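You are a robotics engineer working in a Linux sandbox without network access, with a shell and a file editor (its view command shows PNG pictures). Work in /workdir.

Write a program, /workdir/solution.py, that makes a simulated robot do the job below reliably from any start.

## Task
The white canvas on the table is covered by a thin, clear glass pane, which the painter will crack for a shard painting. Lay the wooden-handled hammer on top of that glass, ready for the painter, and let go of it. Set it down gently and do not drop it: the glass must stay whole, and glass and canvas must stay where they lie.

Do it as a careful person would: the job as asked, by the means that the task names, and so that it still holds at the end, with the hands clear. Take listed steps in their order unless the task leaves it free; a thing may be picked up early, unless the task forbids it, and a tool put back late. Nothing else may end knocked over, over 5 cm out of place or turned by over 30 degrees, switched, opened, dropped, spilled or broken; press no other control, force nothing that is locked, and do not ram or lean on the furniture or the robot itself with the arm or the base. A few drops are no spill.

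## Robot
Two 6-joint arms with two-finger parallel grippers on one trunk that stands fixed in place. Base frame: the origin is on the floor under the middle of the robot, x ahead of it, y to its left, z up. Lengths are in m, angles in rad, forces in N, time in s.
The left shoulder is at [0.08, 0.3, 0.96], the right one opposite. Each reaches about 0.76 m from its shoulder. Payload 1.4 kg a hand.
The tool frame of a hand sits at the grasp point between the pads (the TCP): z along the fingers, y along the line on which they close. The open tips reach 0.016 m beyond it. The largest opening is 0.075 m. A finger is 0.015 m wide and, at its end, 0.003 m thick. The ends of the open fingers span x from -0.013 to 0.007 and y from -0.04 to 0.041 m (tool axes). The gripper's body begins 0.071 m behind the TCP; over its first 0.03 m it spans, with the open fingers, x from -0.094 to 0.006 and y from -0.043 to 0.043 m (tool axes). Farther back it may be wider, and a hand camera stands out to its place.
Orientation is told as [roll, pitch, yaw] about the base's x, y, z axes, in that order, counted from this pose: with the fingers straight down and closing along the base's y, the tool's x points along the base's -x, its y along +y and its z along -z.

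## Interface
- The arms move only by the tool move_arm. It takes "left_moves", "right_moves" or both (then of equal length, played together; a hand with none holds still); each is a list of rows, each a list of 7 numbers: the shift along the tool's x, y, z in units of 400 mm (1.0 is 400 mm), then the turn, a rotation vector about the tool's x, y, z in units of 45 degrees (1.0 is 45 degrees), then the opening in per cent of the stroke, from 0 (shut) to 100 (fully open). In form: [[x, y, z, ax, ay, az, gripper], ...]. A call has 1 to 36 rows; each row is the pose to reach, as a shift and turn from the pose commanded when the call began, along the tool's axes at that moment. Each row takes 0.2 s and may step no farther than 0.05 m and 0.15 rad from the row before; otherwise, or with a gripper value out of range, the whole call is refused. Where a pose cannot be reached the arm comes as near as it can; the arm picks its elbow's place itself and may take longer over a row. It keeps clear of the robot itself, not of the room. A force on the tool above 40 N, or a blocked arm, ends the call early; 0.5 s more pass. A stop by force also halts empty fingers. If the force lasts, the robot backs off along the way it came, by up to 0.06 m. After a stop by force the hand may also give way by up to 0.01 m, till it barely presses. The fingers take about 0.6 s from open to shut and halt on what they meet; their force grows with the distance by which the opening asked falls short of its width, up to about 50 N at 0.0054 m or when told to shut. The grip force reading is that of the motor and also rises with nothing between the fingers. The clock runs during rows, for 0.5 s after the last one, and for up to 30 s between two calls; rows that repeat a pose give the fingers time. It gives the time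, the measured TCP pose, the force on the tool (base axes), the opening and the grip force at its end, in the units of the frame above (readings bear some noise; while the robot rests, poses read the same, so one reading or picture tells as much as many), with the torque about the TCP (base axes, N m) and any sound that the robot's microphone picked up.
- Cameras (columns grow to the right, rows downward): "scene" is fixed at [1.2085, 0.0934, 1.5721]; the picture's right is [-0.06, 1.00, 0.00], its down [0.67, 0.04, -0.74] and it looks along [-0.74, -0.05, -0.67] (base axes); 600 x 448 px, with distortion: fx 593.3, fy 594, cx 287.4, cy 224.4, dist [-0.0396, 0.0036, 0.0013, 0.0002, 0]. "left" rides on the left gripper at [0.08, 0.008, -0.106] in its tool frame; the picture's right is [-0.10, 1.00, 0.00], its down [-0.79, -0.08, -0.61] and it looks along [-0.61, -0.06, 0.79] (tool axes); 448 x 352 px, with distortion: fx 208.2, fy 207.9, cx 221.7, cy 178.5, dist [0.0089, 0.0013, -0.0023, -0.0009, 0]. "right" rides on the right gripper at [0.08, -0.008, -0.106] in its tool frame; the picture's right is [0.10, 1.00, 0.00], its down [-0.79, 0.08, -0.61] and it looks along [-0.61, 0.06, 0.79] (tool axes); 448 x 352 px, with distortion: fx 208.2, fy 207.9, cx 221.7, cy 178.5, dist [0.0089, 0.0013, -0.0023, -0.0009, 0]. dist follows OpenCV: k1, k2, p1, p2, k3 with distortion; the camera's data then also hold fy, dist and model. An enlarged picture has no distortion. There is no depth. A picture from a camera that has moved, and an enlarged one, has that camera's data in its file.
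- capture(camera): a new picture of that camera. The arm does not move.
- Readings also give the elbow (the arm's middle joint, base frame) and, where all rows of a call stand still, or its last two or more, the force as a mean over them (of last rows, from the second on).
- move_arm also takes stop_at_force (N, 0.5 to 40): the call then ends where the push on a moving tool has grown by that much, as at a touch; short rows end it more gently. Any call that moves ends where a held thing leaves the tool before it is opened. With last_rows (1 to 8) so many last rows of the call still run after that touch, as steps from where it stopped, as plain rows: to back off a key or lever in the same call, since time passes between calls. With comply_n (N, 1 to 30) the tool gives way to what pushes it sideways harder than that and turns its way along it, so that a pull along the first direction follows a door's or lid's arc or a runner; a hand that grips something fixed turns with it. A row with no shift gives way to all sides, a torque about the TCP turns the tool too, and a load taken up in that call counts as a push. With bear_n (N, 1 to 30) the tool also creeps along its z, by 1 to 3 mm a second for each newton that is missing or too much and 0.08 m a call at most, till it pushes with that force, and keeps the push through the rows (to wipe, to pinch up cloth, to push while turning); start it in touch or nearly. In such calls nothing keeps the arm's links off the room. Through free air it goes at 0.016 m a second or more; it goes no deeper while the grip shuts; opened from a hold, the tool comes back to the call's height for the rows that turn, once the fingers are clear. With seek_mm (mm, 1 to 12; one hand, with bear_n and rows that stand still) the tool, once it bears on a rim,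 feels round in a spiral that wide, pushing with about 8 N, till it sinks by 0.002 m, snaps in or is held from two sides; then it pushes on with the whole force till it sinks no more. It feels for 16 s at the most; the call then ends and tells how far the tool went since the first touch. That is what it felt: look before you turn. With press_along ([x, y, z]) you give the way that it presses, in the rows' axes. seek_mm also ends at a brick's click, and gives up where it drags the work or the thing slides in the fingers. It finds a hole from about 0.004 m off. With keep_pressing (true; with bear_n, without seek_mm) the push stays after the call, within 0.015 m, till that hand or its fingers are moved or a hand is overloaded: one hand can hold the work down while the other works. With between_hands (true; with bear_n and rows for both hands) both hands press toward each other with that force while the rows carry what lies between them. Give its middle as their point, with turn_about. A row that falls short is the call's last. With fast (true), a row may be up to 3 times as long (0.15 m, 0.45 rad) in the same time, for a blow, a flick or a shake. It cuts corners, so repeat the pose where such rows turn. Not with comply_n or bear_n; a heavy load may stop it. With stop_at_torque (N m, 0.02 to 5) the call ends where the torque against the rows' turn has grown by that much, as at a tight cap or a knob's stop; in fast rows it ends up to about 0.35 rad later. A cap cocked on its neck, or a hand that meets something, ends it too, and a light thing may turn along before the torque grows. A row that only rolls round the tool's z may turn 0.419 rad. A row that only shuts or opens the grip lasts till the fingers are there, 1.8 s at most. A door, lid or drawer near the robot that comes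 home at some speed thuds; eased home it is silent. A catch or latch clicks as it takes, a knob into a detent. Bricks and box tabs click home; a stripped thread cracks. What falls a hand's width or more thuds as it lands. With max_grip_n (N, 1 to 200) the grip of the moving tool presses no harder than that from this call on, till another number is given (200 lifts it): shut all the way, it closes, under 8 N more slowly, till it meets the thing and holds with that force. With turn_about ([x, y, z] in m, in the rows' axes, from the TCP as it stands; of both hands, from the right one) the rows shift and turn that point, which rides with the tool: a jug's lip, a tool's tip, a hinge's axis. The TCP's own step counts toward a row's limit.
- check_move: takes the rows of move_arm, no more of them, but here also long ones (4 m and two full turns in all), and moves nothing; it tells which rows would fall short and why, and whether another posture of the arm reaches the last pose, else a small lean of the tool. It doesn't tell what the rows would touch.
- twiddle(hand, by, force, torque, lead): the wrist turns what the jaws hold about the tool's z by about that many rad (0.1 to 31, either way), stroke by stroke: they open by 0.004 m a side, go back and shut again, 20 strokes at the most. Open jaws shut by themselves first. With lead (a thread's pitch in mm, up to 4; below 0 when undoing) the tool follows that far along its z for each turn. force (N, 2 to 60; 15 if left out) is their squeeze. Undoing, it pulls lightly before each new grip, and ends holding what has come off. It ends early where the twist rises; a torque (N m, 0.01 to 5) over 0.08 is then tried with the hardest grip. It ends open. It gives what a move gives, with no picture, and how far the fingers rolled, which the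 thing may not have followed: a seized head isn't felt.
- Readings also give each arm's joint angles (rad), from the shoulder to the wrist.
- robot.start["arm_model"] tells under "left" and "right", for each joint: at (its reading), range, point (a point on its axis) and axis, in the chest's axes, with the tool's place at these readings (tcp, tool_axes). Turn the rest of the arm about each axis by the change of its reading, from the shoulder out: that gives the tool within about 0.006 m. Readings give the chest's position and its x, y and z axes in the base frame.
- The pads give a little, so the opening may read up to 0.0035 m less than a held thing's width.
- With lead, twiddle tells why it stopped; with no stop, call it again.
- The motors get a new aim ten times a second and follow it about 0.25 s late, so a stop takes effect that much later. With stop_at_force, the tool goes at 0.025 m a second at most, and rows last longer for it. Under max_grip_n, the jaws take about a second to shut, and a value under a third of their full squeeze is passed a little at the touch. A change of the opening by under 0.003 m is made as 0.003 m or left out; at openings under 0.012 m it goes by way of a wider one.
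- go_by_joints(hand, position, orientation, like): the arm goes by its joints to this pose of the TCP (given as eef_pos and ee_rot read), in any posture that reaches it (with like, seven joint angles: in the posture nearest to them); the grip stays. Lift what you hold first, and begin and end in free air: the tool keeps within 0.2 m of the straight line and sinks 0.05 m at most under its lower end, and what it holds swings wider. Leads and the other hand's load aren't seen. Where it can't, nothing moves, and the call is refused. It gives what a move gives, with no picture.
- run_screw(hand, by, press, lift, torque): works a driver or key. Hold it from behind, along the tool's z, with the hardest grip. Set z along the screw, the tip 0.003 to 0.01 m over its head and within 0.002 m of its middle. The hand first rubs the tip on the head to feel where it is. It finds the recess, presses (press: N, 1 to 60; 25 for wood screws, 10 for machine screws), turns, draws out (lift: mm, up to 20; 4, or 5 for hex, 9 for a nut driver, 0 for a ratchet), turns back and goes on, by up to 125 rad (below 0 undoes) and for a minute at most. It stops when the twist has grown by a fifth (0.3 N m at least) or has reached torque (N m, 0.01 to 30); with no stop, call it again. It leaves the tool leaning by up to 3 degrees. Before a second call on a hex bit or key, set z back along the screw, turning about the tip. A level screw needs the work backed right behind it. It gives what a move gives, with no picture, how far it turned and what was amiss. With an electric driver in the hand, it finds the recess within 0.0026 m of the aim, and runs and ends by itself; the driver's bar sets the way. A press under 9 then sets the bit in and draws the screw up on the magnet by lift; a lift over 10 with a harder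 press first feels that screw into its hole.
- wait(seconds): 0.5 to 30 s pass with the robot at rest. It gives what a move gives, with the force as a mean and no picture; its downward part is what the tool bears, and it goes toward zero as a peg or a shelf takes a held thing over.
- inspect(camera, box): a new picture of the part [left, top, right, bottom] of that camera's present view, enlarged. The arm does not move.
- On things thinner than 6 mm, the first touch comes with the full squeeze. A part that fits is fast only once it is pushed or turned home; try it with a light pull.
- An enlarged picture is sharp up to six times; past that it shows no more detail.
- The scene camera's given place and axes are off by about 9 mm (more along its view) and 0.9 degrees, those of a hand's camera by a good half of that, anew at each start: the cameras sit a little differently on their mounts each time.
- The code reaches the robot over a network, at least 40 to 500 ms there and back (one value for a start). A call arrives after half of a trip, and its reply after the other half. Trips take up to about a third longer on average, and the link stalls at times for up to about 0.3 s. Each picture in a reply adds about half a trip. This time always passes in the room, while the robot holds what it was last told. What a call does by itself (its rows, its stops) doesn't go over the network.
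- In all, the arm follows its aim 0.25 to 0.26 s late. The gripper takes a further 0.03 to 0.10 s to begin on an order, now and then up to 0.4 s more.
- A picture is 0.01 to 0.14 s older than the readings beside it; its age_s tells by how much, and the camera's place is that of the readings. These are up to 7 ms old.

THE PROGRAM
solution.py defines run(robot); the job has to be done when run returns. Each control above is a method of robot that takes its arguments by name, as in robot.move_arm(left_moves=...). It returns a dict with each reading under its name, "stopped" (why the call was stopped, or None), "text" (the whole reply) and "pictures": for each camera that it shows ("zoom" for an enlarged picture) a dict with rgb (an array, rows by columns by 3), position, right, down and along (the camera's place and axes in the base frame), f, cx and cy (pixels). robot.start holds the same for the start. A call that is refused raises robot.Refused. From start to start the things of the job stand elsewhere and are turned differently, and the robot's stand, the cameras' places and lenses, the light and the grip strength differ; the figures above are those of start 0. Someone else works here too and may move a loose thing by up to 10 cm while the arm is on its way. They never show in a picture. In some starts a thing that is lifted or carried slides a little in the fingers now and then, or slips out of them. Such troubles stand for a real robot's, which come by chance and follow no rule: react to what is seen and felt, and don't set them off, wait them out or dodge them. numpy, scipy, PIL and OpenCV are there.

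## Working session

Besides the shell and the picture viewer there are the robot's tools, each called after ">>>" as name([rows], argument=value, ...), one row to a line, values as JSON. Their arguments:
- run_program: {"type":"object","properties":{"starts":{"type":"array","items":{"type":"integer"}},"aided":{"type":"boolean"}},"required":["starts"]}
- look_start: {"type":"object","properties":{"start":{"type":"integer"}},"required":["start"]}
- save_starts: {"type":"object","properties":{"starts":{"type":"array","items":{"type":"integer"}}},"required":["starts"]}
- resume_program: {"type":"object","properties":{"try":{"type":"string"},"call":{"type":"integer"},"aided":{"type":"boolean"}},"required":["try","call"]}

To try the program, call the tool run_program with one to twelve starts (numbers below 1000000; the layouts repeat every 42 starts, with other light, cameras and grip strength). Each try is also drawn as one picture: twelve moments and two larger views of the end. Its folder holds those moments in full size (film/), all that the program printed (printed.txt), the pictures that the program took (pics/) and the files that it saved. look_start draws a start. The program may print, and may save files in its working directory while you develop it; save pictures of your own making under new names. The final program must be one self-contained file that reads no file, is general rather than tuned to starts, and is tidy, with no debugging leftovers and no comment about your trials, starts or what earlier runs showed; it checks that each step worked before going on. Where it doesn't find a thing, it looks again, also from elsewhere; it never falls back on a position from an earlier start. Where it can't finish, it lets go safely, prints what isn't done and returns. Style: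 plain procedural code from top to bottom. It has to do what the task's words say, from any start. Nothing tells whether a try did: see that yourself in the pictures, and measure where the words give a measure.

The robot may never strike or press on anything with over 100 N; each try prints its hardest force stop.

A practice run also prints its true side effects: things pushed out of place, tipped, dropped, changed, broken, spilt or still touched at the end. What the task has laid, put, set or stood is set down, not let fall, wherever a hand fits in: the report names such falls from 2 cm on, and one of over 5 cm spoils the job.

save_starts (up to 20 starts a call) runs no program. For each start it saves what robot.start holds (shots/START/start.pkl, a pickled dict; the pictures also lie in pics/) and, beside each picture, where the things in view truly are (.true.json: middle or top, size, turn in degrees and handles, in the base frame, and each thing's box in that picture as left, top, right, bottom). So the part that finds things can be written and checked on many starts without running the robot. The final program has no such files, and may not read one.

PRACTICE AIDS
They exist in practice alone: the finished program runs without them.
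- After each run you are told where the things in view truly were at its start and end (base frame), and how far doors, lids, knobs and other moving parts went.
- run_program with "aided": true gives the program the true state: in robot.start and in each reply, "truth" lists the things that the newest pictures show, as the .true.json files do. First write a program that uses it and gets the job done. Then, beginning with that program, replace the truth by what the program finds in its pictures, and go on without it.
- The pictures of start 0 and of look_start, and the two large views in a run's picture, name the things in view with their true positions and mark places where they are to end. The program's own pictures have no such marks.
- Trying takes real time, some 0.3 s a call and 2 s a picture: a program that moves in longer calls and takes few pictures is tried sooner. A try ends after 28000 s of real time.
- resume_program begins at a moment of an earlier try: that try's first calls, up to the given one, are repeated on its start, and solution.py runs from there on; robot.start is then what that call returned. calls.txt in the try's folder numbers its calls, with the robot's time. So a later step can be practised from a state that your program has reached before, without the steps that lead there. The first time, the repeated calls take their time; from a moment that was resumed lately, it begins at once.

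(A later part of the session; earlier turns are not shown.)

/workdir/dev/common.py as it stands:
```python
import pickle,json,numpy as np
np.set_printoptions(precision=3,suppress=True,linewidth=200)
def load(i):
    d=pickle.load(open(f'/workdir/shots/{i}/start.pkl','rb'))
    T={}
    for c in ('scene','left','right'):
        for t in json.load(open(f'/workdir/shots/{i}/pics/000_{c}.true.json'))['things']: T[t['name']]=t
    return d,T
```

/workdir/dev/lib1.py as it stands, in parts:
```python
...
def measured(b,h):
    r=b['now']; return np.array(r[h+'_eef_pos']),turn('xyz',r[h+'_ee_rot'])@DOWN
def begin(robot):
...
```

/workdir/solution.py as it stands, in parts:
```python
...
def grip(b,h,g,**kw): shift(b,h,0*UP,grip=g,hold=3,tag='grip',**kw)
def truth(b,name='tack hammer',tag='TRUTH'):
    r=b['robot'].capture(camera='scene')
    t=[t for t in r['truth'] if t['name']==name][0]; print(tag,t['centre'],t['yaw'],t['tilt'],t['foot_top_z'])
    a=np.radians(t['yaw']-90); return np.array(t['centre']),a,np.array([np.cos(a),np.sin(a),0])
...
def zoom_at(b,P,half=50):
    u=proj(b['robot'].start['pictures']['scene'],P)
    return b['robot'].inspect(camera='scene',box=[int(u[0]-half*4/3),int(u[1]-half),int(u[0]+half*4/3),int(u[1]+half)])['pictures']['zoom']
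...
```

View /workdir/pics/rect.png

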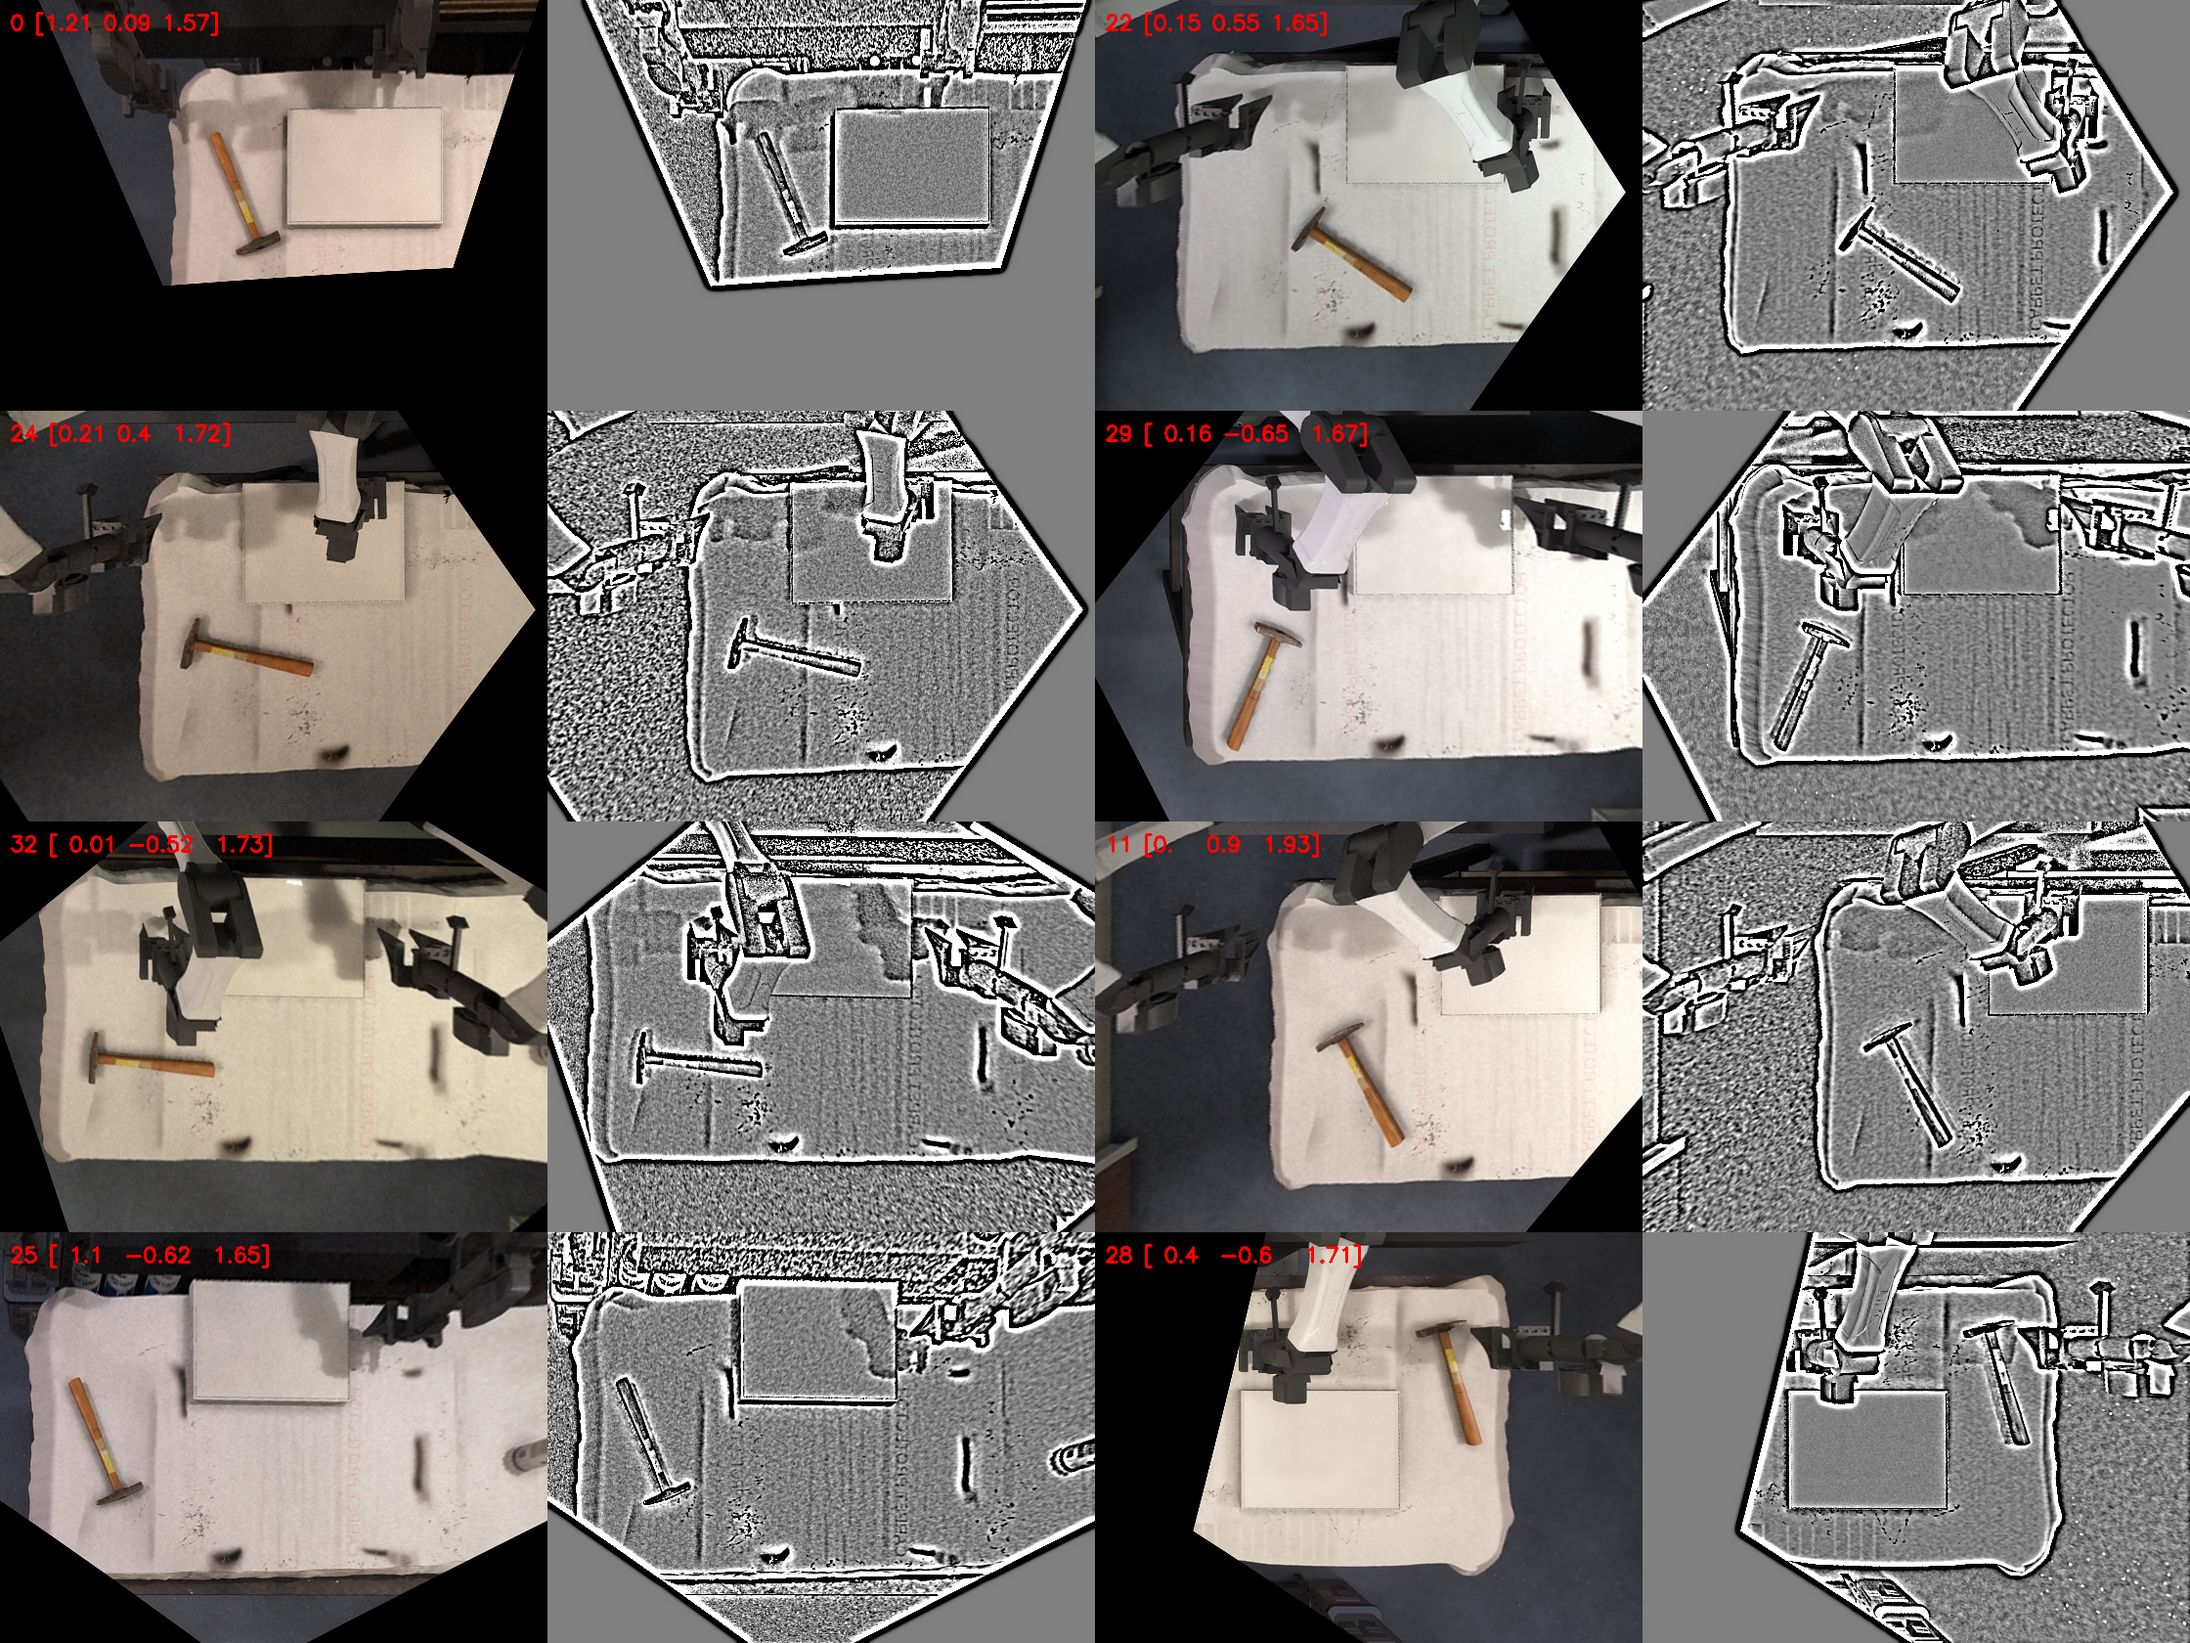

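```bash
mkdir -p /workdir/dev/src; cd /workdir/dev/src; cat > a_head.py <<'E'
"""Lay the hammer on the glass pane that covers the canvas.

The program looks, plans one move of the hammer, makes it and looks again, until it
sees the hammer lying on the glass.  A hammer out of reach is first drawn nearer, and
one that no single grip can take to the glass is set down on the table in between.

A place is (x, y, heading) in the base frame; the hammer's heading runs from its butt
to its head.  A pose is (position, rotation matrix).
"""
import cv2
import numpy as np
from scipy.ndimage import map_coordinates
from scipy.spatial.transform import Rotation

UP = np.array([0., 0., 1.])

# The table and the things on it (m).
TABLE = .86
GLASS_TOP = TABLE + .022
GLASS_HALF = np.array([.1975, .1475])
CANVAS_HALF = GLASS_HALF + .005

# The hammer in its own axes: x from the butt to the head, z up, origin in the middle.
HALF_THICK = .0105
BUTT, HEAD, BALANCE, HEAD_HALF = -.161, .151, .085, .062
YELLOW = (.055, .090)
HANDLE_CUTS = [(-.161, .0146, .0105), (-.11, .0146, .0103), (.03, .0108, .0086),
               (.141, .0106, .0080)]  # x, half width, half height
HEAD_CUTS = [(.062, .141, .157, .0095), (0., .141, .161, .0105), (-.018, .143, .160, .0100),
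             (-.062, .146, .155, .0062)]  # y, inner x, outer x, half height


def turn(axes, angles):
    return Rotation.from_euler(axes, angles).as_matrix()


def wrap(angle):
    return (angle + np.pi) % (2 * np.pi) - np.pi


def to_base(places, points):
    """Points given in the axes of one or many places, in the base frame."""
    places, points = np.asarray(places, float)[..., None, :], np.asarray(points, float)
    c, s = np.cos(places[..., 2]), np.sin(places[..., 2])
    return np.stack([places[..., 0] + c * points[..., 0] - s * points[..., 1],
                     places[..., 1] + s * points[..., 0] + c * points[..., 1]], -1)


def outside(rectangle, half, points):
    """How far points lie outside a rectangle; below zero inside it."""
    local = (points[..., :2] - rectangle[:2]) @ turn('z', rectangle[2])[:2, :2]
    return (np.abs(local) - half).max(-1)


E
cat > b_vision.py <<'E'
# ---------------------------------------------------------------- seeing

MAP_CORNER, MAP_SIZE = np.array([.15, -.85]), np.array([1.1, 1.7])


def project(picture, points):
    """Pixels of points in the base frame; far off the picture for those behind it."""
    offset = points - picture['position']
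    depth = np.maximum(offset @ picture['along'], 1e-3)
    x, y = offset @ picture['right'] / depth, offset @ picture['down'] / depth
    k1, k2, p1, p2 = picture.get('dist', np.zeros(5))[:4]
    r2 = np.minimum(x * x + y * y, 3.)
    gain = 1 + k1 * r2 + k2 * r2 * r2
    tilt_x = np.where(r2 < 3., 2 * p1 * x * y + p2 * (r2 + 2 * x * x), 0.)
    tilt_y = np.where(r2 < 3., 2 * p2 * x * y + p1 * (r2 + 2 * y * y), 0.)
    return np.stack([picture['cx'] + picture['f'] * (x * gain + tilt_x),
                     picture['cy'] + picture.get('fy', picture['f']) * (y * gain + tilt_y)], -1)


def map_points(step):
    axes = [corner + np.arange(0, size, step) for corner, size in zip(MAP_CORNER, MAP_SIZE)]
    return np.stack(np.meshgrid(*axes, indexing='ij'), -1)


def balanced(picture):
    """The picture's colours as shares of those of the white table cover."""
    rgb = picture['rgb'].astype(np.float32) + 4
    grey = rgb.min(-1)
    return rgb / np.median(rgb[grey >= .75 * np.percentile(grey, 97)], 0)


def top_view(picture, height, step):
    """The picture laid flat at that height; rows run along x and columns along y."""
    flat = map_points(step)
    pixels = project(picture, np.dstack([flat, np.full(flat.shape[:2], height)]))
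    pixels = pixels.astype(np.float32)
    return cv2.remap(balanced(picture), pixels[..., 0], pixels[..., 1], cv2.INTER_LINEAR,
                     borderValue=(.02, .02, .02))


def colour_cues(colours):
    """How orange, how dark and how yellow each pixel is."""
    red, green, blue = np.moveaxis(np.log(colours + .04), -1, 0)
    return np.stack([red - blue, -red, green - blue - (red - green)])


def find_glass(picture):
    """The glass's place, by the dark outline round its bright top, or None."""
    step = .0025
    grey = top_view(picture, GLASS_TOP, step).mean(-1)
    side = int(np.hypot(*grey.shape))
    best_score, best = .45, None
    for angle in np.radians(np.arange(0, 90, 1.5)):
        axes = turn('z', angle)[:2, :2]
        shift = np.array(grey.shape) / 2 - axes @ [side / 2, side / 2]
        view = cv2.warpAffine(grey, np.c_[axes[::-1, ::-1], shift[::-1]], (side, side),
                              flags=cv2.INTER_LINEAR | cv2.WARP_INVERSE_MAP)
        rims = {}
        for axis in (0, 1):
            smooth = cv2.blur(view, (11, 1) if axis == 0 else (1, 11))
            for sign in (-1, 1):
                inner = np.minimum(np.roll(smooth, 2 * sign, axis), np.roll(smooth, 4 * sign, axis))
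                rims[axis, sign] = np.clip((inner - smooth) / .04, 0, 1) * (inner > .5)
        marked = np.maximum(np.maximum.reduce(list(rims.values())), view < .5)
        for quarter, half in enumerate((GLASS_HALF, GLASS_HALF[::-1])):
            rows, columns = np.round(half / step).astype(int)
            score = -.6 * cv2.blur(marked, (2 * columns - 12, 2 * rows - 12))
            for (axis, sign), rim in rims.items():
                line = cv2.blur(rim, (2 * columns, 1) if axis == 0 else (1, 2 * rows))
                line = cv2.dilate(line, np.ones((3, 1) if axis == 0 else (1, 3)))
                score += np.roll(line, -sign * (rows, columns)[axis], axis) / 4
            peak = np.unravel_index(score.argmax(), score.shape)
            if score[peak] > best_score:
                centre = MAP_CORNER + step * (axes @ peak + shift)
                best_score, best = score[peak], np.r_[centre, angle + quarter * np.pi / 2]
    global DEBUG; DEBUG = best_score  #DEV
    return best


def find_table(picture, glass):
    """The outline of the bright table cover, as a convex polygon in the base frame."""
    step = .01
    bright = (top_view(picture, TABLE, step).max(-1) > .5).astype(np.uint8)
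    bright[outside(glass, CANVAS_HALF, map_points(step)) < 0] = 1
    for operation, size in ((cv2.MORPH_CLOSE, 5), (cv2.MORPH_OPEN, 13)):
        disc = cv2.getStructuringElement(cv2.MORPH_ELLIPSE, (size, size))
        bright = cv2.morphologyEx(bright, operation, disc)
    labels = cv2.connectedComponents(bright)[1]
    cells = np.argwhere(labels == labels[tuple(((glass[:2] - MAP_CORNER) / step).astype(int))])
    return MAP_CORNER + step * cv2.convexHull(cells.astype(np.int32))[:, 0]


def spot_hammer(picture):
    """The place in a scene picture that looks most like the hammer."""
    step = .004
    orange, dark, yellow = colour_cues(top_view(picture, TABLE + .014, step))
    wood = np.clip((orange - .3) / .5, 0, 1) * (dark < 1.4)
    cues = wood, np.clip((dark - .3) / .6, 0, 1) * (1 - wood), np.clip((yellow - .25) / .4, 0, 1)
    cells = np.stack(np.meshgrid(*[np.arange(-50, 51) * step] * 2, indexing='ij'), -1)
    best_score, best = -np.inf, None
    for heading in np.radians(np.arange(0, 360, 4)):
        x, y = np.moveaxis(cells @ turn('z', heading)[:2, :2], -1, 0)
        shapes = ((np.abs(x + .01) < .15, np.abs(y), .011, 1.),
                  (np.abs(y) < HEAD_HALF, np.abs(x - HEAD), .009, .5),
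                  (np.abs(y) < .01, np.abs(x - np.mean(YELLOW)), .018, .3))
        score = 0
        for cue, (span, off, half, weight) in zip(cues, shapes):
            core, flank = span & (off < half), span & (np.abs(off - half - .02) < .008)
            kernel = weight * (core / core.sum() - flank / flank.sum())
            score = score + cv2.filter2D(cue, -1, kernel, borderType=cv2.BORDER_CONSTANT)
        peak = np.unravel_index(score.argmax(), score.shape)
        if score[peak] > best_score:
            best_score, best = score[peak], np.r_[MAP_CORNER + step * np.array(peak), heading]
    global DEBUG; DEBUG = best_score  #DEV
    return best


E
cd /workdir; cat > dev/build.py <<'E'
import glob,sys,types
def source(dev=True,parts=None):
    s=''.join(open(f).read() for f in sorted(glob.glob('/workdir/dev/src/*.py')) if parts is None or f.split('/')[-1][0] in parts)
    if not dev: s=''.join(l for l in s.splitlines(True) if '#DEV' not in l)
    return s.rstrip('\n')+'\n'
def module(parts=None):
    m=types.ModuleType('sol'); open('/tmp/sol_dev.py','w').write(source(True,parts)); exec(compile(source(True,parts),'/tmp/sol_dev.py','exec'),m.__dict__); return m
if __name__=='__main__':
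    open('/workdir/solution.py','w').write(source('final' not in sys.argv))
E
cat > dev/t_scene.py <<'E'
import sys,time; sys.path.insert(0,'/workdir/dev')
from common import *; import build,cv2
S=build.module('ab'); ims=[]
for i in range(60):
    d,T=load(i); p=d['pictures']['scene']; t0=time.time()
    g=S.find_glass(p); gs=S.DEBUG; t1=time.time(); h=S.spot_hammer(p); hs=S.DEBUG; t2=time.time()
    G=T['glass pane']; H=T['tack hammer']
    eg=None if g is None else (np.round((g[:2]-G['centre'][:2])*1000), round((np.degrees(g[2])-G['yaw']+90)%180-90,1))
    print(i,f'{gs:.2f}',eg,'|',f'{hs:.2f}',np.round((h[:2]-H['centre'][:2])*1000),round(np.degrees(S.wrap(h[2]-np.radians(H['yaw']-90)))),f'{t1-t0:.1f} {t2-t1:.1f}')
    im=np.clip(S.top_view(p,S.TABLE,.005)*200,0,255).astype(np.uint8).copy()
    px=lambda P:((np.array(P)-S.MAP_CORNER)/.005)[:,::-1].astype(np.int32)
    if g is not None:
        cv2.polylines(im,[px(S.to_base(g,S.GLASS_HALF*[[1,1],[1,-1],[-1,-1],[-1,1]]))],True,(0,200,0)); cv2.polylines(im,[px(S.find_table(p,g))],True,(255,0,0))
    cv2.putText(im,str(i),(4,14),0,.5,(255,255,0)); ims.append(im)
cv2.imwrite('/workdir/pics/t_scene.png',np.vstack([np.hstack(ims[i:i+6]) for i in range(0,42,6)])[...,::-1])
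E
python3 dev/t_scene.py
```

```text
0 0.93 (array([15.,  1.]), np.float64(0.0)) | 1.38 [5. 9.] 2 1.4 1.0
1 0.78 (array([ 1., 19.]), np.float64(0.0)) | 1.43 [2. 9.] 0 1.3 1.0
2 0.92 (array([11., 11.]), np.float64(0.0)) | 1.35 [10.  7.] -1 1.3 1.0
3 0.67 (array([1., 3.]), np.float64(0.0)) | 1.38 [3. 4.] -1 1.3 1.0
4 0.73 (array([26.,  9.]), np.float64(0.0)) | 1.43 [19.  3.] 0 1.3 1.0
5 0.72 (array([51.,  7.]), np.float64(0.0)) | 1.41 [31. 13.] 0 1.3 1.0
6 0.76 (array([51., -4.]), np.float64(1.5)) | 1.37 [43.  5.] 2 1.3 1.0
7 0.66 (array([ 54., -14.]), np.float64(1.5)) | 1.34 [32. -1.] 0 1.3 1.0
8 0.88 (array([ 7., -1.]), np.float64(0.0)) | 1.39 [-3.  1.] -3 1.3 1.0
9 0.68 (array([ 6., -7.]), np.float64(0.0)) | 1.38 [  4. -15.] 2 1.3 1.0
10 0.67 (array([-24.,  -8.]), np.float64(0.0)) | 1.32 [-20.  -7.] -2 1.3 1.0
11 0.46 (array([21.,  4.]), np.float64(0.0)) | 1.24 [31. -1.] 0 1.3 1.0
12 0.94 (array([-17.,  26.]), np.float64(0.0)) | 0.90 [-14.  17.] 0 1.3 0.9
13 0.79 (array([-9., -1.]), np.float64(0.0)) | 1.22 [-8. 10.] 3 1.3 0.9
14 0.67 (array([-9.,  4.]), np.float64(0.0)) | 1.16 [-12.  11.] -2 1.2 0.9
15 0.87 (array([  1., -24.]), np.float64(0.0)) | 1.24 [ -4. -32.] 0 1.3 0.9
16 0.84 (array([ -6., -11.]), np.float64(0.0)) | 1.44 [-10.  -4.] 2 1.2 0.9
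17 0.81 (array([ 29., -12.]), np.float64(0.0)) | 1.33 [13. -4.] 0 1.3 1.0
18 0.93 (array([-13., -14.]), np.float64(0.0)) | 1.46 [ -7. -13.] -1 1.3 1.0
19 0.78 (array([14.,  7.]), np.float64(0.0)) | 1.13 [15. 11.] -1 1.3 1.0
20 0.94 (array([19., -1.]), np.float64(0.0)) | 1.27 [19.  3.] -2 1.3 1.0
21 0.94 (array([18., -4.]), np.float64(0.0)) | 1.07 [35. -5.] -2 1.3 1.0
22 0.59 (array([-4.,  4.]), np.float64(0.0)) | 1.44 [ 3. -1.] 0 1.5 1.0
23 0.88 (array([ 6., 18.]), np.float64(-1.5)) | 1.39 [0. 4.] 0 1.4 1.0
24 0.48 (array([ 462., -260.]), np.float64(1.5)) | 1.43 [ 27. -24.] 0 1.4 1.0
25 0.85 (array([  6., -25.]), np.float64(0.0)) | 1.30 [  1. -20.] 2 1.4 1.0
26 0.72 (array([-3., -7.]), np.float64(1.5)) | 1.42 [ 13. -12.] 3 1.3 1.0
27 0.90 (array([11.,  3.]), np.float64(0.0)) | 1.34 [ 3. 13.] -1 1.3 1.0
28 0.90 (array([-0.,  4.]), np.float64(0.0)) | 1.34 [7. 1.] 0 1.4 1.0
29 0.59 (array([-4.,  5.]), np.float64(0.0)) | 1.07 [-5.  0.] -2 1.4 1.0
30 0.89 (array([-11.,   4.]), np.float64(0.0)) | 1.37 [-23.   6.] 1 1.4 0.9
31 0.66 (array([-19.,  -1.]), np.float64(0.0)) | 1.41 [-10.  -2.] 1 1.3 1.0
32 0.45 None | 1.33 [23.  2.] -1 1.3 1.0
33 0.69 (array([14., 19.]), np.float64(0.0)) | 1.20 [23. 23.] 0 1.3 1.0
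34 0.87 (array([10., -4.]), np.float64(-1.5)) | 1.16 [ 6. -7.] -2 1.3 1.0
35 0.79 (array([6., 8.]), np.float64(0.0)) | 1.31 [6. 9.] 3 1.3 1.0
36 0.87 (array([ 7., -6.]), np.float64(0.0)) | 1.44 [ 5. -4.] 0 1.3 1.0
37 0.91 (array([ 3., -4.]), np.float64(0.0)) | 1.44 [-7.  3.] 2 1.3 1.0
38 0.95 (array([29.,  3.]), np.float64(0.0)) | 1.50 [24.  9.] 0 1.3 1.0
39 0.94 (array([-4., -4.]), np.float64(0.0)) | 1.34 [-5. -5.] -1 1.3 1.0
40 0.70 (array([-36.,  19.]), np.float64(0.0)) | 1.49 [-19.  10.] 1 1.3 0.9
41 0.73 (array([ 4., -2.]), np.float64(-1.5)) | 1.27 [-11. -15.] 0 1.3 1.0
42 0.97 (array([ -5., -14.]), np.float64(0.0)) | 1.16 [-11. -11.] 2 1.3 1.0
43 0.70 (array([-6., 22.]), np.float64(0.0)) | 1.44 [-6.  9.] 0 1.3 1.0
44 0.91 (array([ 20., -12.]), np.float64(-1.5)) | 1.36 [-2. -5.] -1 1.3 1.0
45 0.72 (array([-23.,   2.]), np.float64(1.5)) | 1.21 [-17.   0.] -1 1.4 1.0
46 0.81 (array([ 9., -6.]), np.float64(0.0)) | 1.37 [ 3. -1.] 0 1.3 1.0
47 0.87 (array([16., -8.]), np.float64(0.0)) | 0.98 [19. -3.] 0 1.3 0.9
48 0.50 (array([316.,  11.]), np.float64(-90.0)) | 0.73 [-17. -47.] 2 1.2 0.9
49 0.75 (array([54., 18.]), np.float64(0.0)) | 1.27 [32. 19.] 0 1.2 0.9
50 0.88 (array([ 27., -22.]), np.float64(1.5)) | 1.44 [17. -7.] 1 1.2 0.9
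51 0.71 (array([ 5., 19.]), np.float64(1.5)) | 1.28 [16. 21.] 2 1.3 1.0
52 0.90 (array([ 29., -10.]), np.float64(0.0)) | 1.41 [12. -3.] 2 1.3 0.9
53 0.87 (array([4., 5.]), np.float64(1.5)) | 1.29 [3. 7.] 0 1.3 0.9
54 0.66 (array([14., 28.]), np.float64(1.5)) | 1.39 [-2. 29.] 0 1.3 1.0
55 0.72 (array([-19.,   1.]), np.float64(0.0)) | 1.43 [-12.  -6.] -1 1.3 1.0
56 0.90 (array([-9., 15.]), np.float64(0.0)) | 1.39 [-16.   7.] -2 1.3 1.0
57 0.53 (array([24.,  9.]), np.float64(0.0)) | 1.19 [24.  4.] 0 1.3 1.0
58 0.72 (array([-11., -18.]), np.float64(0.0)) | 1.34 [-10. -12.] 2 1.3 1.0
59 0.84 (array([ 19., -12.]), np.float64(0.0)) | 1.40 [13. -8.] 0 1.4 1.0
```

View /workdir/pics/t_scene.png

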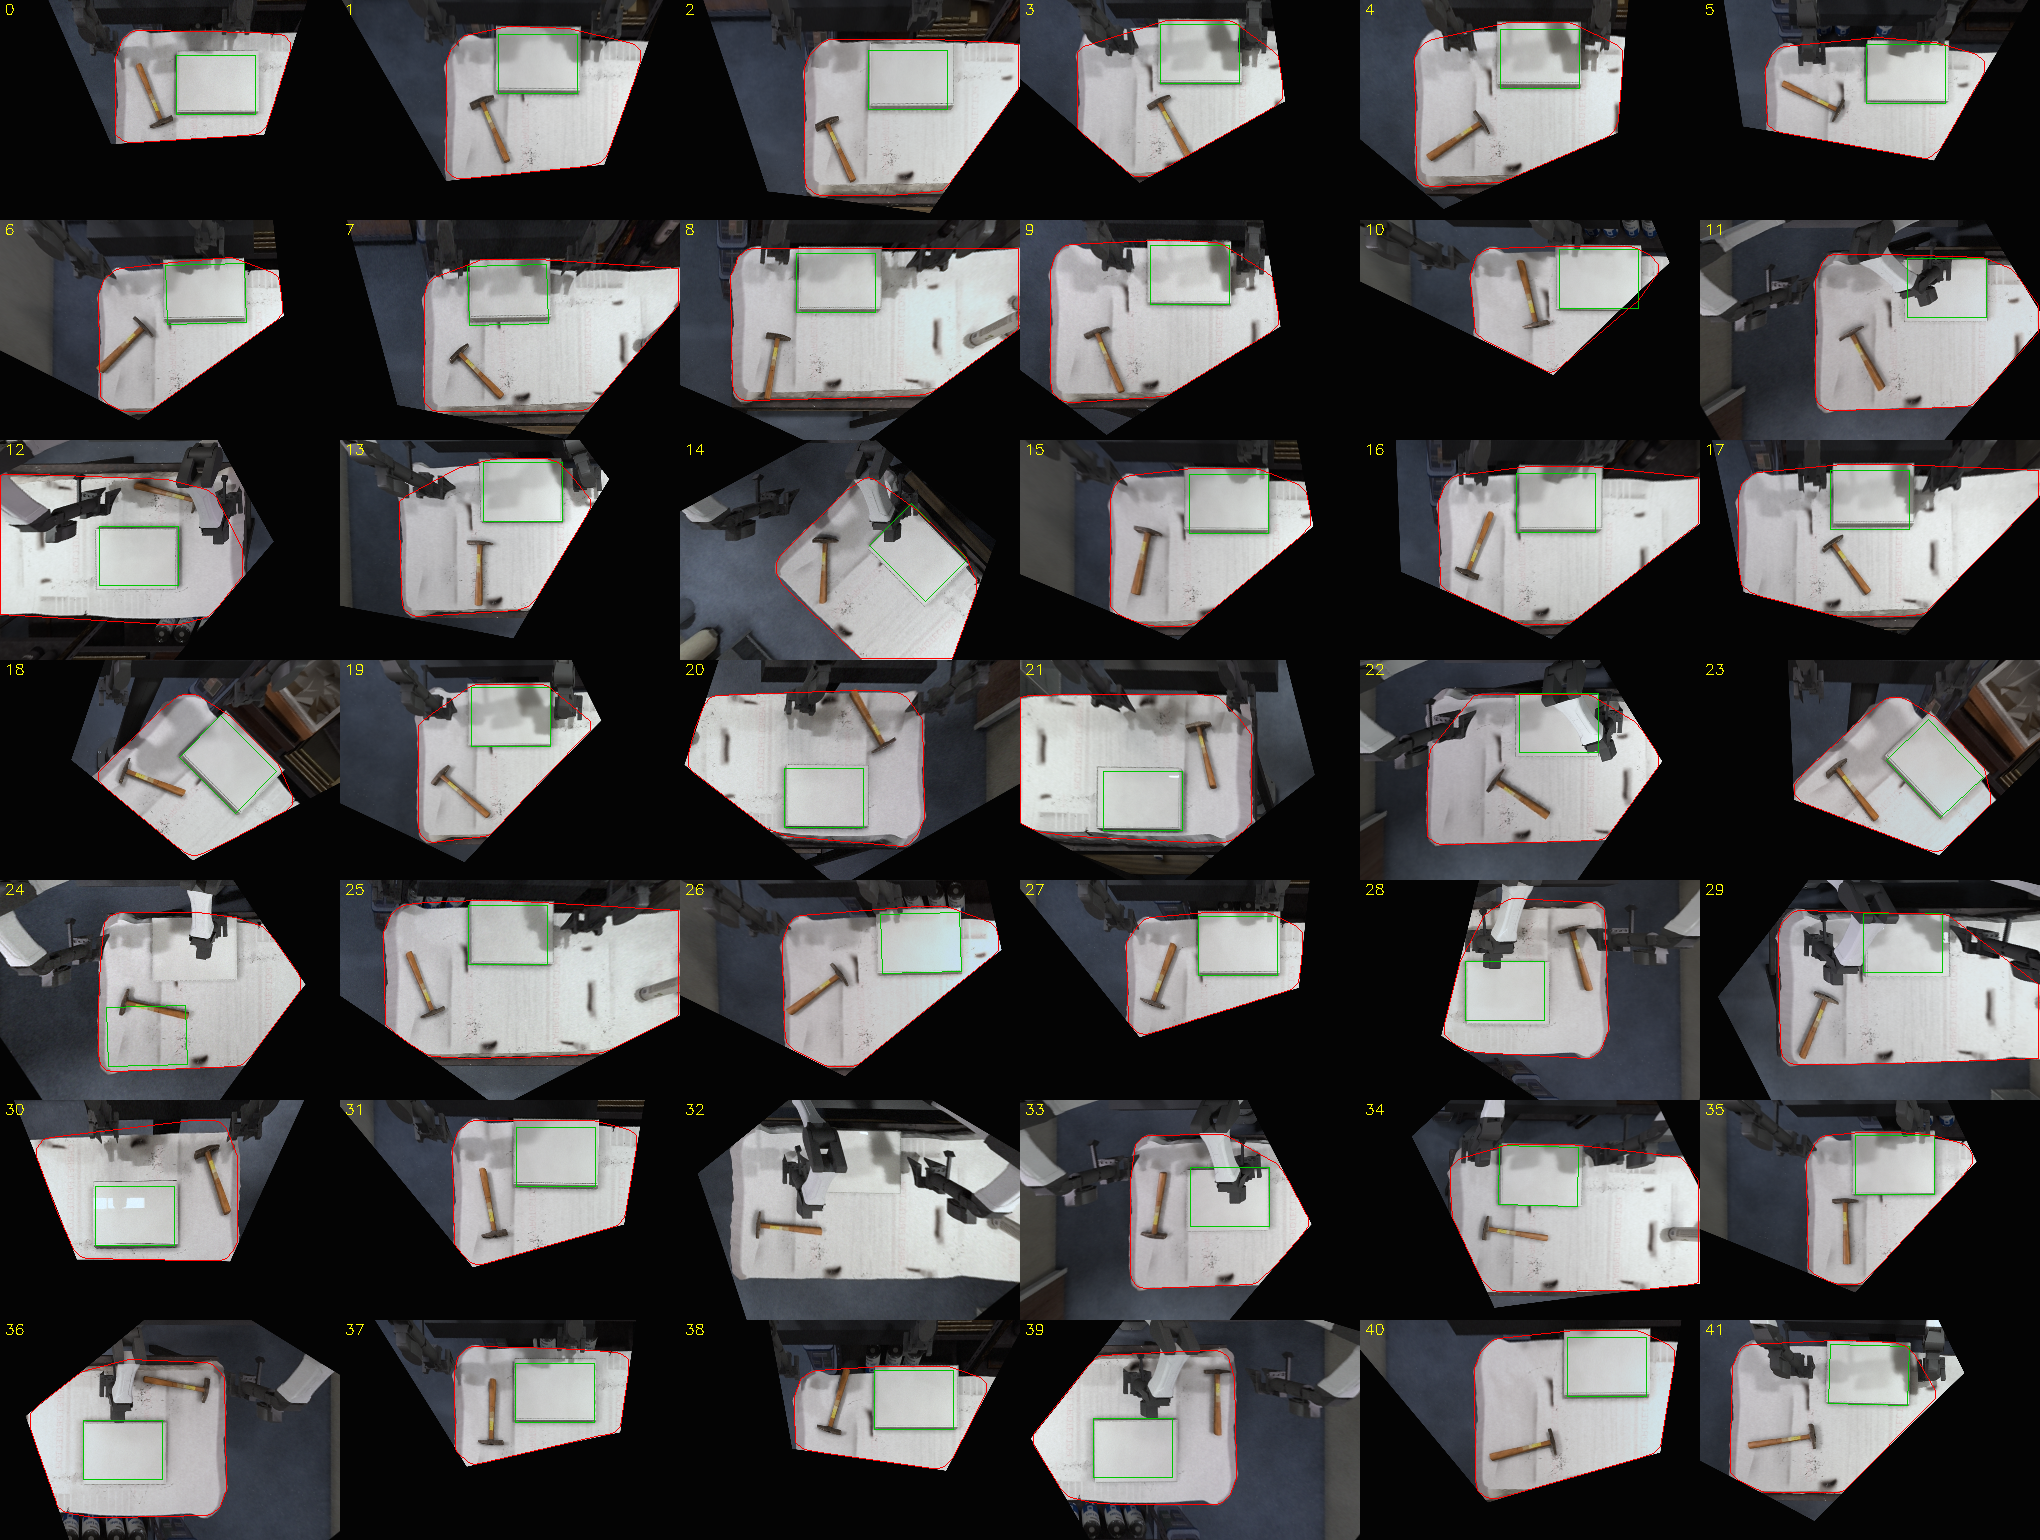

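```bash
cd /workdir/dev/src; cat > c_fit.py <<'E'
def hammer_parts():
    """The corners of the hammer's convex pieces, each with the cue that marks it."""
    around = np.radians(np.arange(15, 360, 30))
    oval = np.c_[np.cos(around), np.sin(around)]
    oval = np.sign(oval) * np.abs(oval) ** .75
    handle = [np.c_[np.full(len(oval), x), oval * (width, height)]
              for x, width, height in HANDLE_CUTS]
    head = [np.array([(x, y, z) for x in (inner, outer) for z in (-height, height)])
            for y, inner, outer, height in HEAD_CUTS]
    return [(np.vstack(pair), cue) for cue, cuts in enumerate((handle, head))
            for pair in zip(cuts, cuts[1:])]


def outline(picture, pose):
    """Points on the hammer's outline, with their outward normals in the picture and cues."""
    pieces = []
    for corners, cue in hammer_parts():
        placed = corners @ pose[1].T + pose[0]
        if ((placed - picture['position']) @ picture['along']).min() > .015:
            pixels = project(picture, placed).astype(np.float32)
            order = cv2.convexHull(pixels, returnPoints=False)[:, 0]
            pieces.append((corners[order], pixels[order], cue))
    samples = []
    for corners, pixels, cue in pieces:
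        for i in range(len(corners)):
            run = pixels[i] - pixels[i - 1]
            normal = np.array([run[1], -run[0]]) / (np.linalg.norm(run) + 1e-6)
            count = int(np.sqrt(np.linalg.norm(run) / 4 * np.linalg.norm(corners[i] - corners[i - 1])
                                / (.004, .002)[cue]) + .5)
            for share in (np.arange(count) + .5) / max(count, 1):
                point = corners[i - 1] + share * (corners[i] - corners[i - 1])
                beside = project(picture, pose[1] @ point + pose[0]) + 1.5 * normal
                if all(cv2.pointPolygonTest(other, beside.tolist(), False) < 0
                       for _, other, _ in pieces):
                    samples.append(np.r_[point, normal, cue])
    samples = np.reshape(samples, (-1, 6))
    return samples[:, :3], samples[:, 3:5], samples[:, 5].astype(int)


def fit_hammer(picture, guess, spread, blurs, hidden=None):
    """The hammer's pose near a guess, and the share of its outline that shows there.

    spread is how far the guess may be off, in shifts and turns along the base's axes.
    The outline is matched to the picture's edges, blurred less and less.
    """
    cues = colour_cues(balanced(picture))[:2]
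    seen = np.ones(cues.shape[1:], np.float32) if hidden is None else np.float32(~hidden)
    pivot = guess[0] + guess[1] @ [BALANCE, 0, 0]
    random = np.random.default_rng(0)

    def moved(changes):
        turns = Rotation.from_rotvec(changes[..., 3:] * spread[3:]).as_matrix()
        return pivot + changes[..., :3] * spread[:3] + turns @ (guess[0] - pivot), turns @ guess[1]

    def contrast(changes, edges, images, blur):
        points, normals, cue = edges
        positions, rotations = moved(changes)
        pixels = project(picture, points @ rotations.swapaxes(1, 2) + positions[:, None])
        inner, outer = [(pixels + side * blur * normals).astype(np.float32) for side in (-1.2, 1.2)]
        inner, outer = [cv2.remap(images, at[..., 0], at[..., 1], cv2.INTER_LINEAR)
                        for at in (inner, outer)]
        step = np.where(cue == 0, (inner - outer)[..., 0], (inner - outer)[..., 1])
        return np.tanh(step / .6), np.minimum(inner[..., 2], outer[..., 2])

    mean, scatter = np.zeros(6), 2 * np.eye(6)
    for blur in blurs:
        images = np.dstack([cv2.GaussianBlur(cue * seen, (0, 0), blur)
                            / (cv2.GaussianBlur(seen, (0, 0), blur) + 1e-3) for cue in cues] + [seen])
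        edges = outline(picture, moved(mean))
        if len(edges[0]) < 20:
            return guess, 0.
        for _ in range(7):
            changes = random.multivariate_normal(mean, scatter, 700)
            strength, visible = contrast(changes, edges, images, blur)
            score = (strength * visible).mean(1) - .004 * (changes ** 2).sum(1)
            elite = changes[np.argsort(score)[-50:]]
            scatter = .3 * scatter + .7 * (elite - mean).T @ (elite - mean) / len(elite)
            mean = elite.mean(0)
        scatter = 3 * scatter + 1e-4 * np.eye(6)
    strength, visible = contrast(mean[None], edges, images, blur)
    return moved(mean), ((strength > .2) * visible).sum() / max(visible.sum(), .4 * visible.size)


def gripper_mask(picture, hand_pose, width):
    """The pixels of a hand camera's picture that the gripper itself covers."""
    mask = np.zeros(picture['rgb'].shape[:2], np.uint8)
    inner = width / 2
    shapes = [[(x, side * y, z) for x in (-.02, .007) for y, z in
               ((inner, .016), (inner + .004, .016), (inner, -.067), (inner + .028, -.067))]
              for side in (-1, 1)]
    shapes.append([(x, y, z) for x in (-.09, .008) for y in (-.065, .065) for z in (-.055, -.12)])
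    for corners in shapes:
        pixels = project(picture, np.array(corners) @ hand_pose[1].T + hand_pose[0])
        cv2.fillConvexPoly(mask, cv2.convexHull(pixels.astype(np.int32)), 1)
    return cv2.dilate(mask, np.ones((15, 15))) > 0


E
cd /workdir; cat > dev/t_fit.py <<'E'
import sys,time,pickle; sys.path.insert(0,'/workdir/dev')
from common import *; import build,cv2
S=build.module('abc'); ims=[]
from scipy.spatial.transform import Rotation as Rot
rng=np.random.default_rng(int(sys.argv[1]) if len(sys.argv)>1 else 0)
def draw(p,pose,mask,txt):
    im=p['rgb'].copy()
    if mask is not None: im[mask]=im[mask]//2+np.uint8([0,0,70])
    pts,n,c=S.outline(p,pose)
    for q in S.project(p,pts@pose[1].T+pose[0]): cv2.circle(im,tuple(np.clip(q,-1e4,1e4).astype(int).tolist()),1,(0,255,0),-1)
    cv2.putText(im,txt,(4,340),0,.6,(255,255,0),2); return cv2.resize(im,(400,314))
for s in (4,7,12,14,28,31,34,37,40,42):
    for e in pickle.load(open(f'/workdir/runs/014_start{s}/data.pkl','rb')):
        if e['tag']!='hover': continue
        t=[t for t in e['truth'] if t['name']=='tack hammer']
        if not t: print(s,'no truth'); continue
        t=t[0]; p=e['pic']; h=e['cam']; r=e['now']
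        hp=np.array(r[h+'_eef_pos']),S.turn('xyz',r[h+'_ee_rot'])@np.diag([-1.,1,-1])
        true=np.array(t['centre']),S.turn('z',np.radians(t['yaw']-90))
        g=true[0]+np.r_[rng.normal(size=2)*.018,0],S.turn('z',rng.normal()*.03)@true[1]
        m=S.gripper_mask(p,hp,.075); t0=time.time()
        pose,sc=S.fit_hammer(p,g,np.array([.025,.025,.012,.06,.06,.06]),(12,7,4,2,1.2),m)
        hd=lambda q:q[0]+q[1]@[.12,0,0]
        az=np.arctan2(hp[1][1,2],hp[1][0,2]); Z=S.turn('z',az)
        print(s,h,f'{sc:.2f}',np.round(Z.T@(hd(pose)-hd(true))*1000),np.degrees(Z.T@Rot.from_matrix(pose[1]@true[1].T).as_rotvec()).round(1),f'{time.time()-t0:.1f}s')
        ims.append(draw(p,pose,m,f'{s} {sc:.2f}'))
while len(ims)%5: ims.append(ims[0]*0)
cv2.imwrite('/workdir/pics/t_fit.png',np.vstack([np.hstack(ims[i:i+5]) for i in range(0,len(ims),5)])[...,::-1])
E
python3 dev/t_fit.py
```

```text
4 right 0.92 [16.  8. 34.] [ 0.4 -4.9 -1.5] 0.5s
4 right 0.89 [ 5.  8. 24.] [ 0.6 -5.1 -1.6] 0.5s
4 right 0.76 [15. 17. 19.] [ 2.4 -5.4  2. ] 0.5s
7 right 0.70 [  8. -15.  20.] [-1.8 -5.   1.2] 0.3s
7 right 0.67 [  8. -12.  17.] [-1.7 -4.7  0. ] 0.3s
7 right 0.69 [13. -1. 17.] [-2.1 -0.6 -5.6] 0.3s
12 left 0.89 [ 21.  -4. -11.] [ 2.7 -2.5 -2.6] 0.5s
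12 left 0.87 [ 28.  -6. -16.] [ 4.  -5.  -1.3] 0.5s
12 left 0.82 [26.  9. -0.] [ 2.  -3.5 -4.1] 0.6s
14 right 0.89 [-2. -7.  1.] [ 0.   0.7 -0.3] 0.5s
14 right 0.93 [ 1. -9.  0.] [-0.2  0.8  0.1] 0.4s
14 right 0.95 [ 2. -6.  4.] [-0.5  0.6  0. ] 0.4s
28 left 0.96 [ -2.  -7. -12.] [ 1.2  1.9 -0.8] 0.5s
28 left 0.94 [ -0.  -6. -11.] [ 0.3  2.1 -0.8] 0.4s
28 left 0.93 [ 5. -6. -9.] [-0.1  2.3 -1.6] 0.4s
31 right 0.42 [73. 19. 60.] [-0.8  1.2  1.2] 0.4s
31 right 0.36 [39. 13. -7.] [-2.5  6.7  0.6] 0.3s
31 right 0.41 [59. 56. -9.] [-0.6 -0.7  4.1] 0.4s
34 right 0.80 [39.  6. 14.] [-2.1 -3.2 -5. ] 0.5s
34 right 0.54 [50.  8. 12.] [-0.8 -3.3 -3.7] 0.4s
34 right 0.87 [34.  7. 16.] [-0.2 -2.9  2.2] 0.4s
37 right 0.81 [132.  13. -13.] [-1.1  2.7  1.7] 0.4s
37 right 0.88 [106.  10.  -4.] [-4.6  0.7  1.8] 0.4s
37 right 0.42 [ 56.  39. -15.] [-1.   5.9  7.3] 0.4s
40 left 0.85 [10. -7. 21.] [-0.  -4.5  0. ] 0.4s
40 left 0.30 [22. 48. 31.] [ 2.7  4.3 -0.9] 0.5s
40 left 0.37 [78. 94. 28.] [4.  4.4 2.5] 0.5s
42 right 0.83 [78.  6. -9.] [0.9 4.6 0.7] 0.5s
42 right 0.99 [31.  2. 14.] [ 0.4 -0.2  0. ] 0.4s
42 right 0.90 [31. 12. 21.] [ 0.4 -1.4  2.1] 0.4s
```

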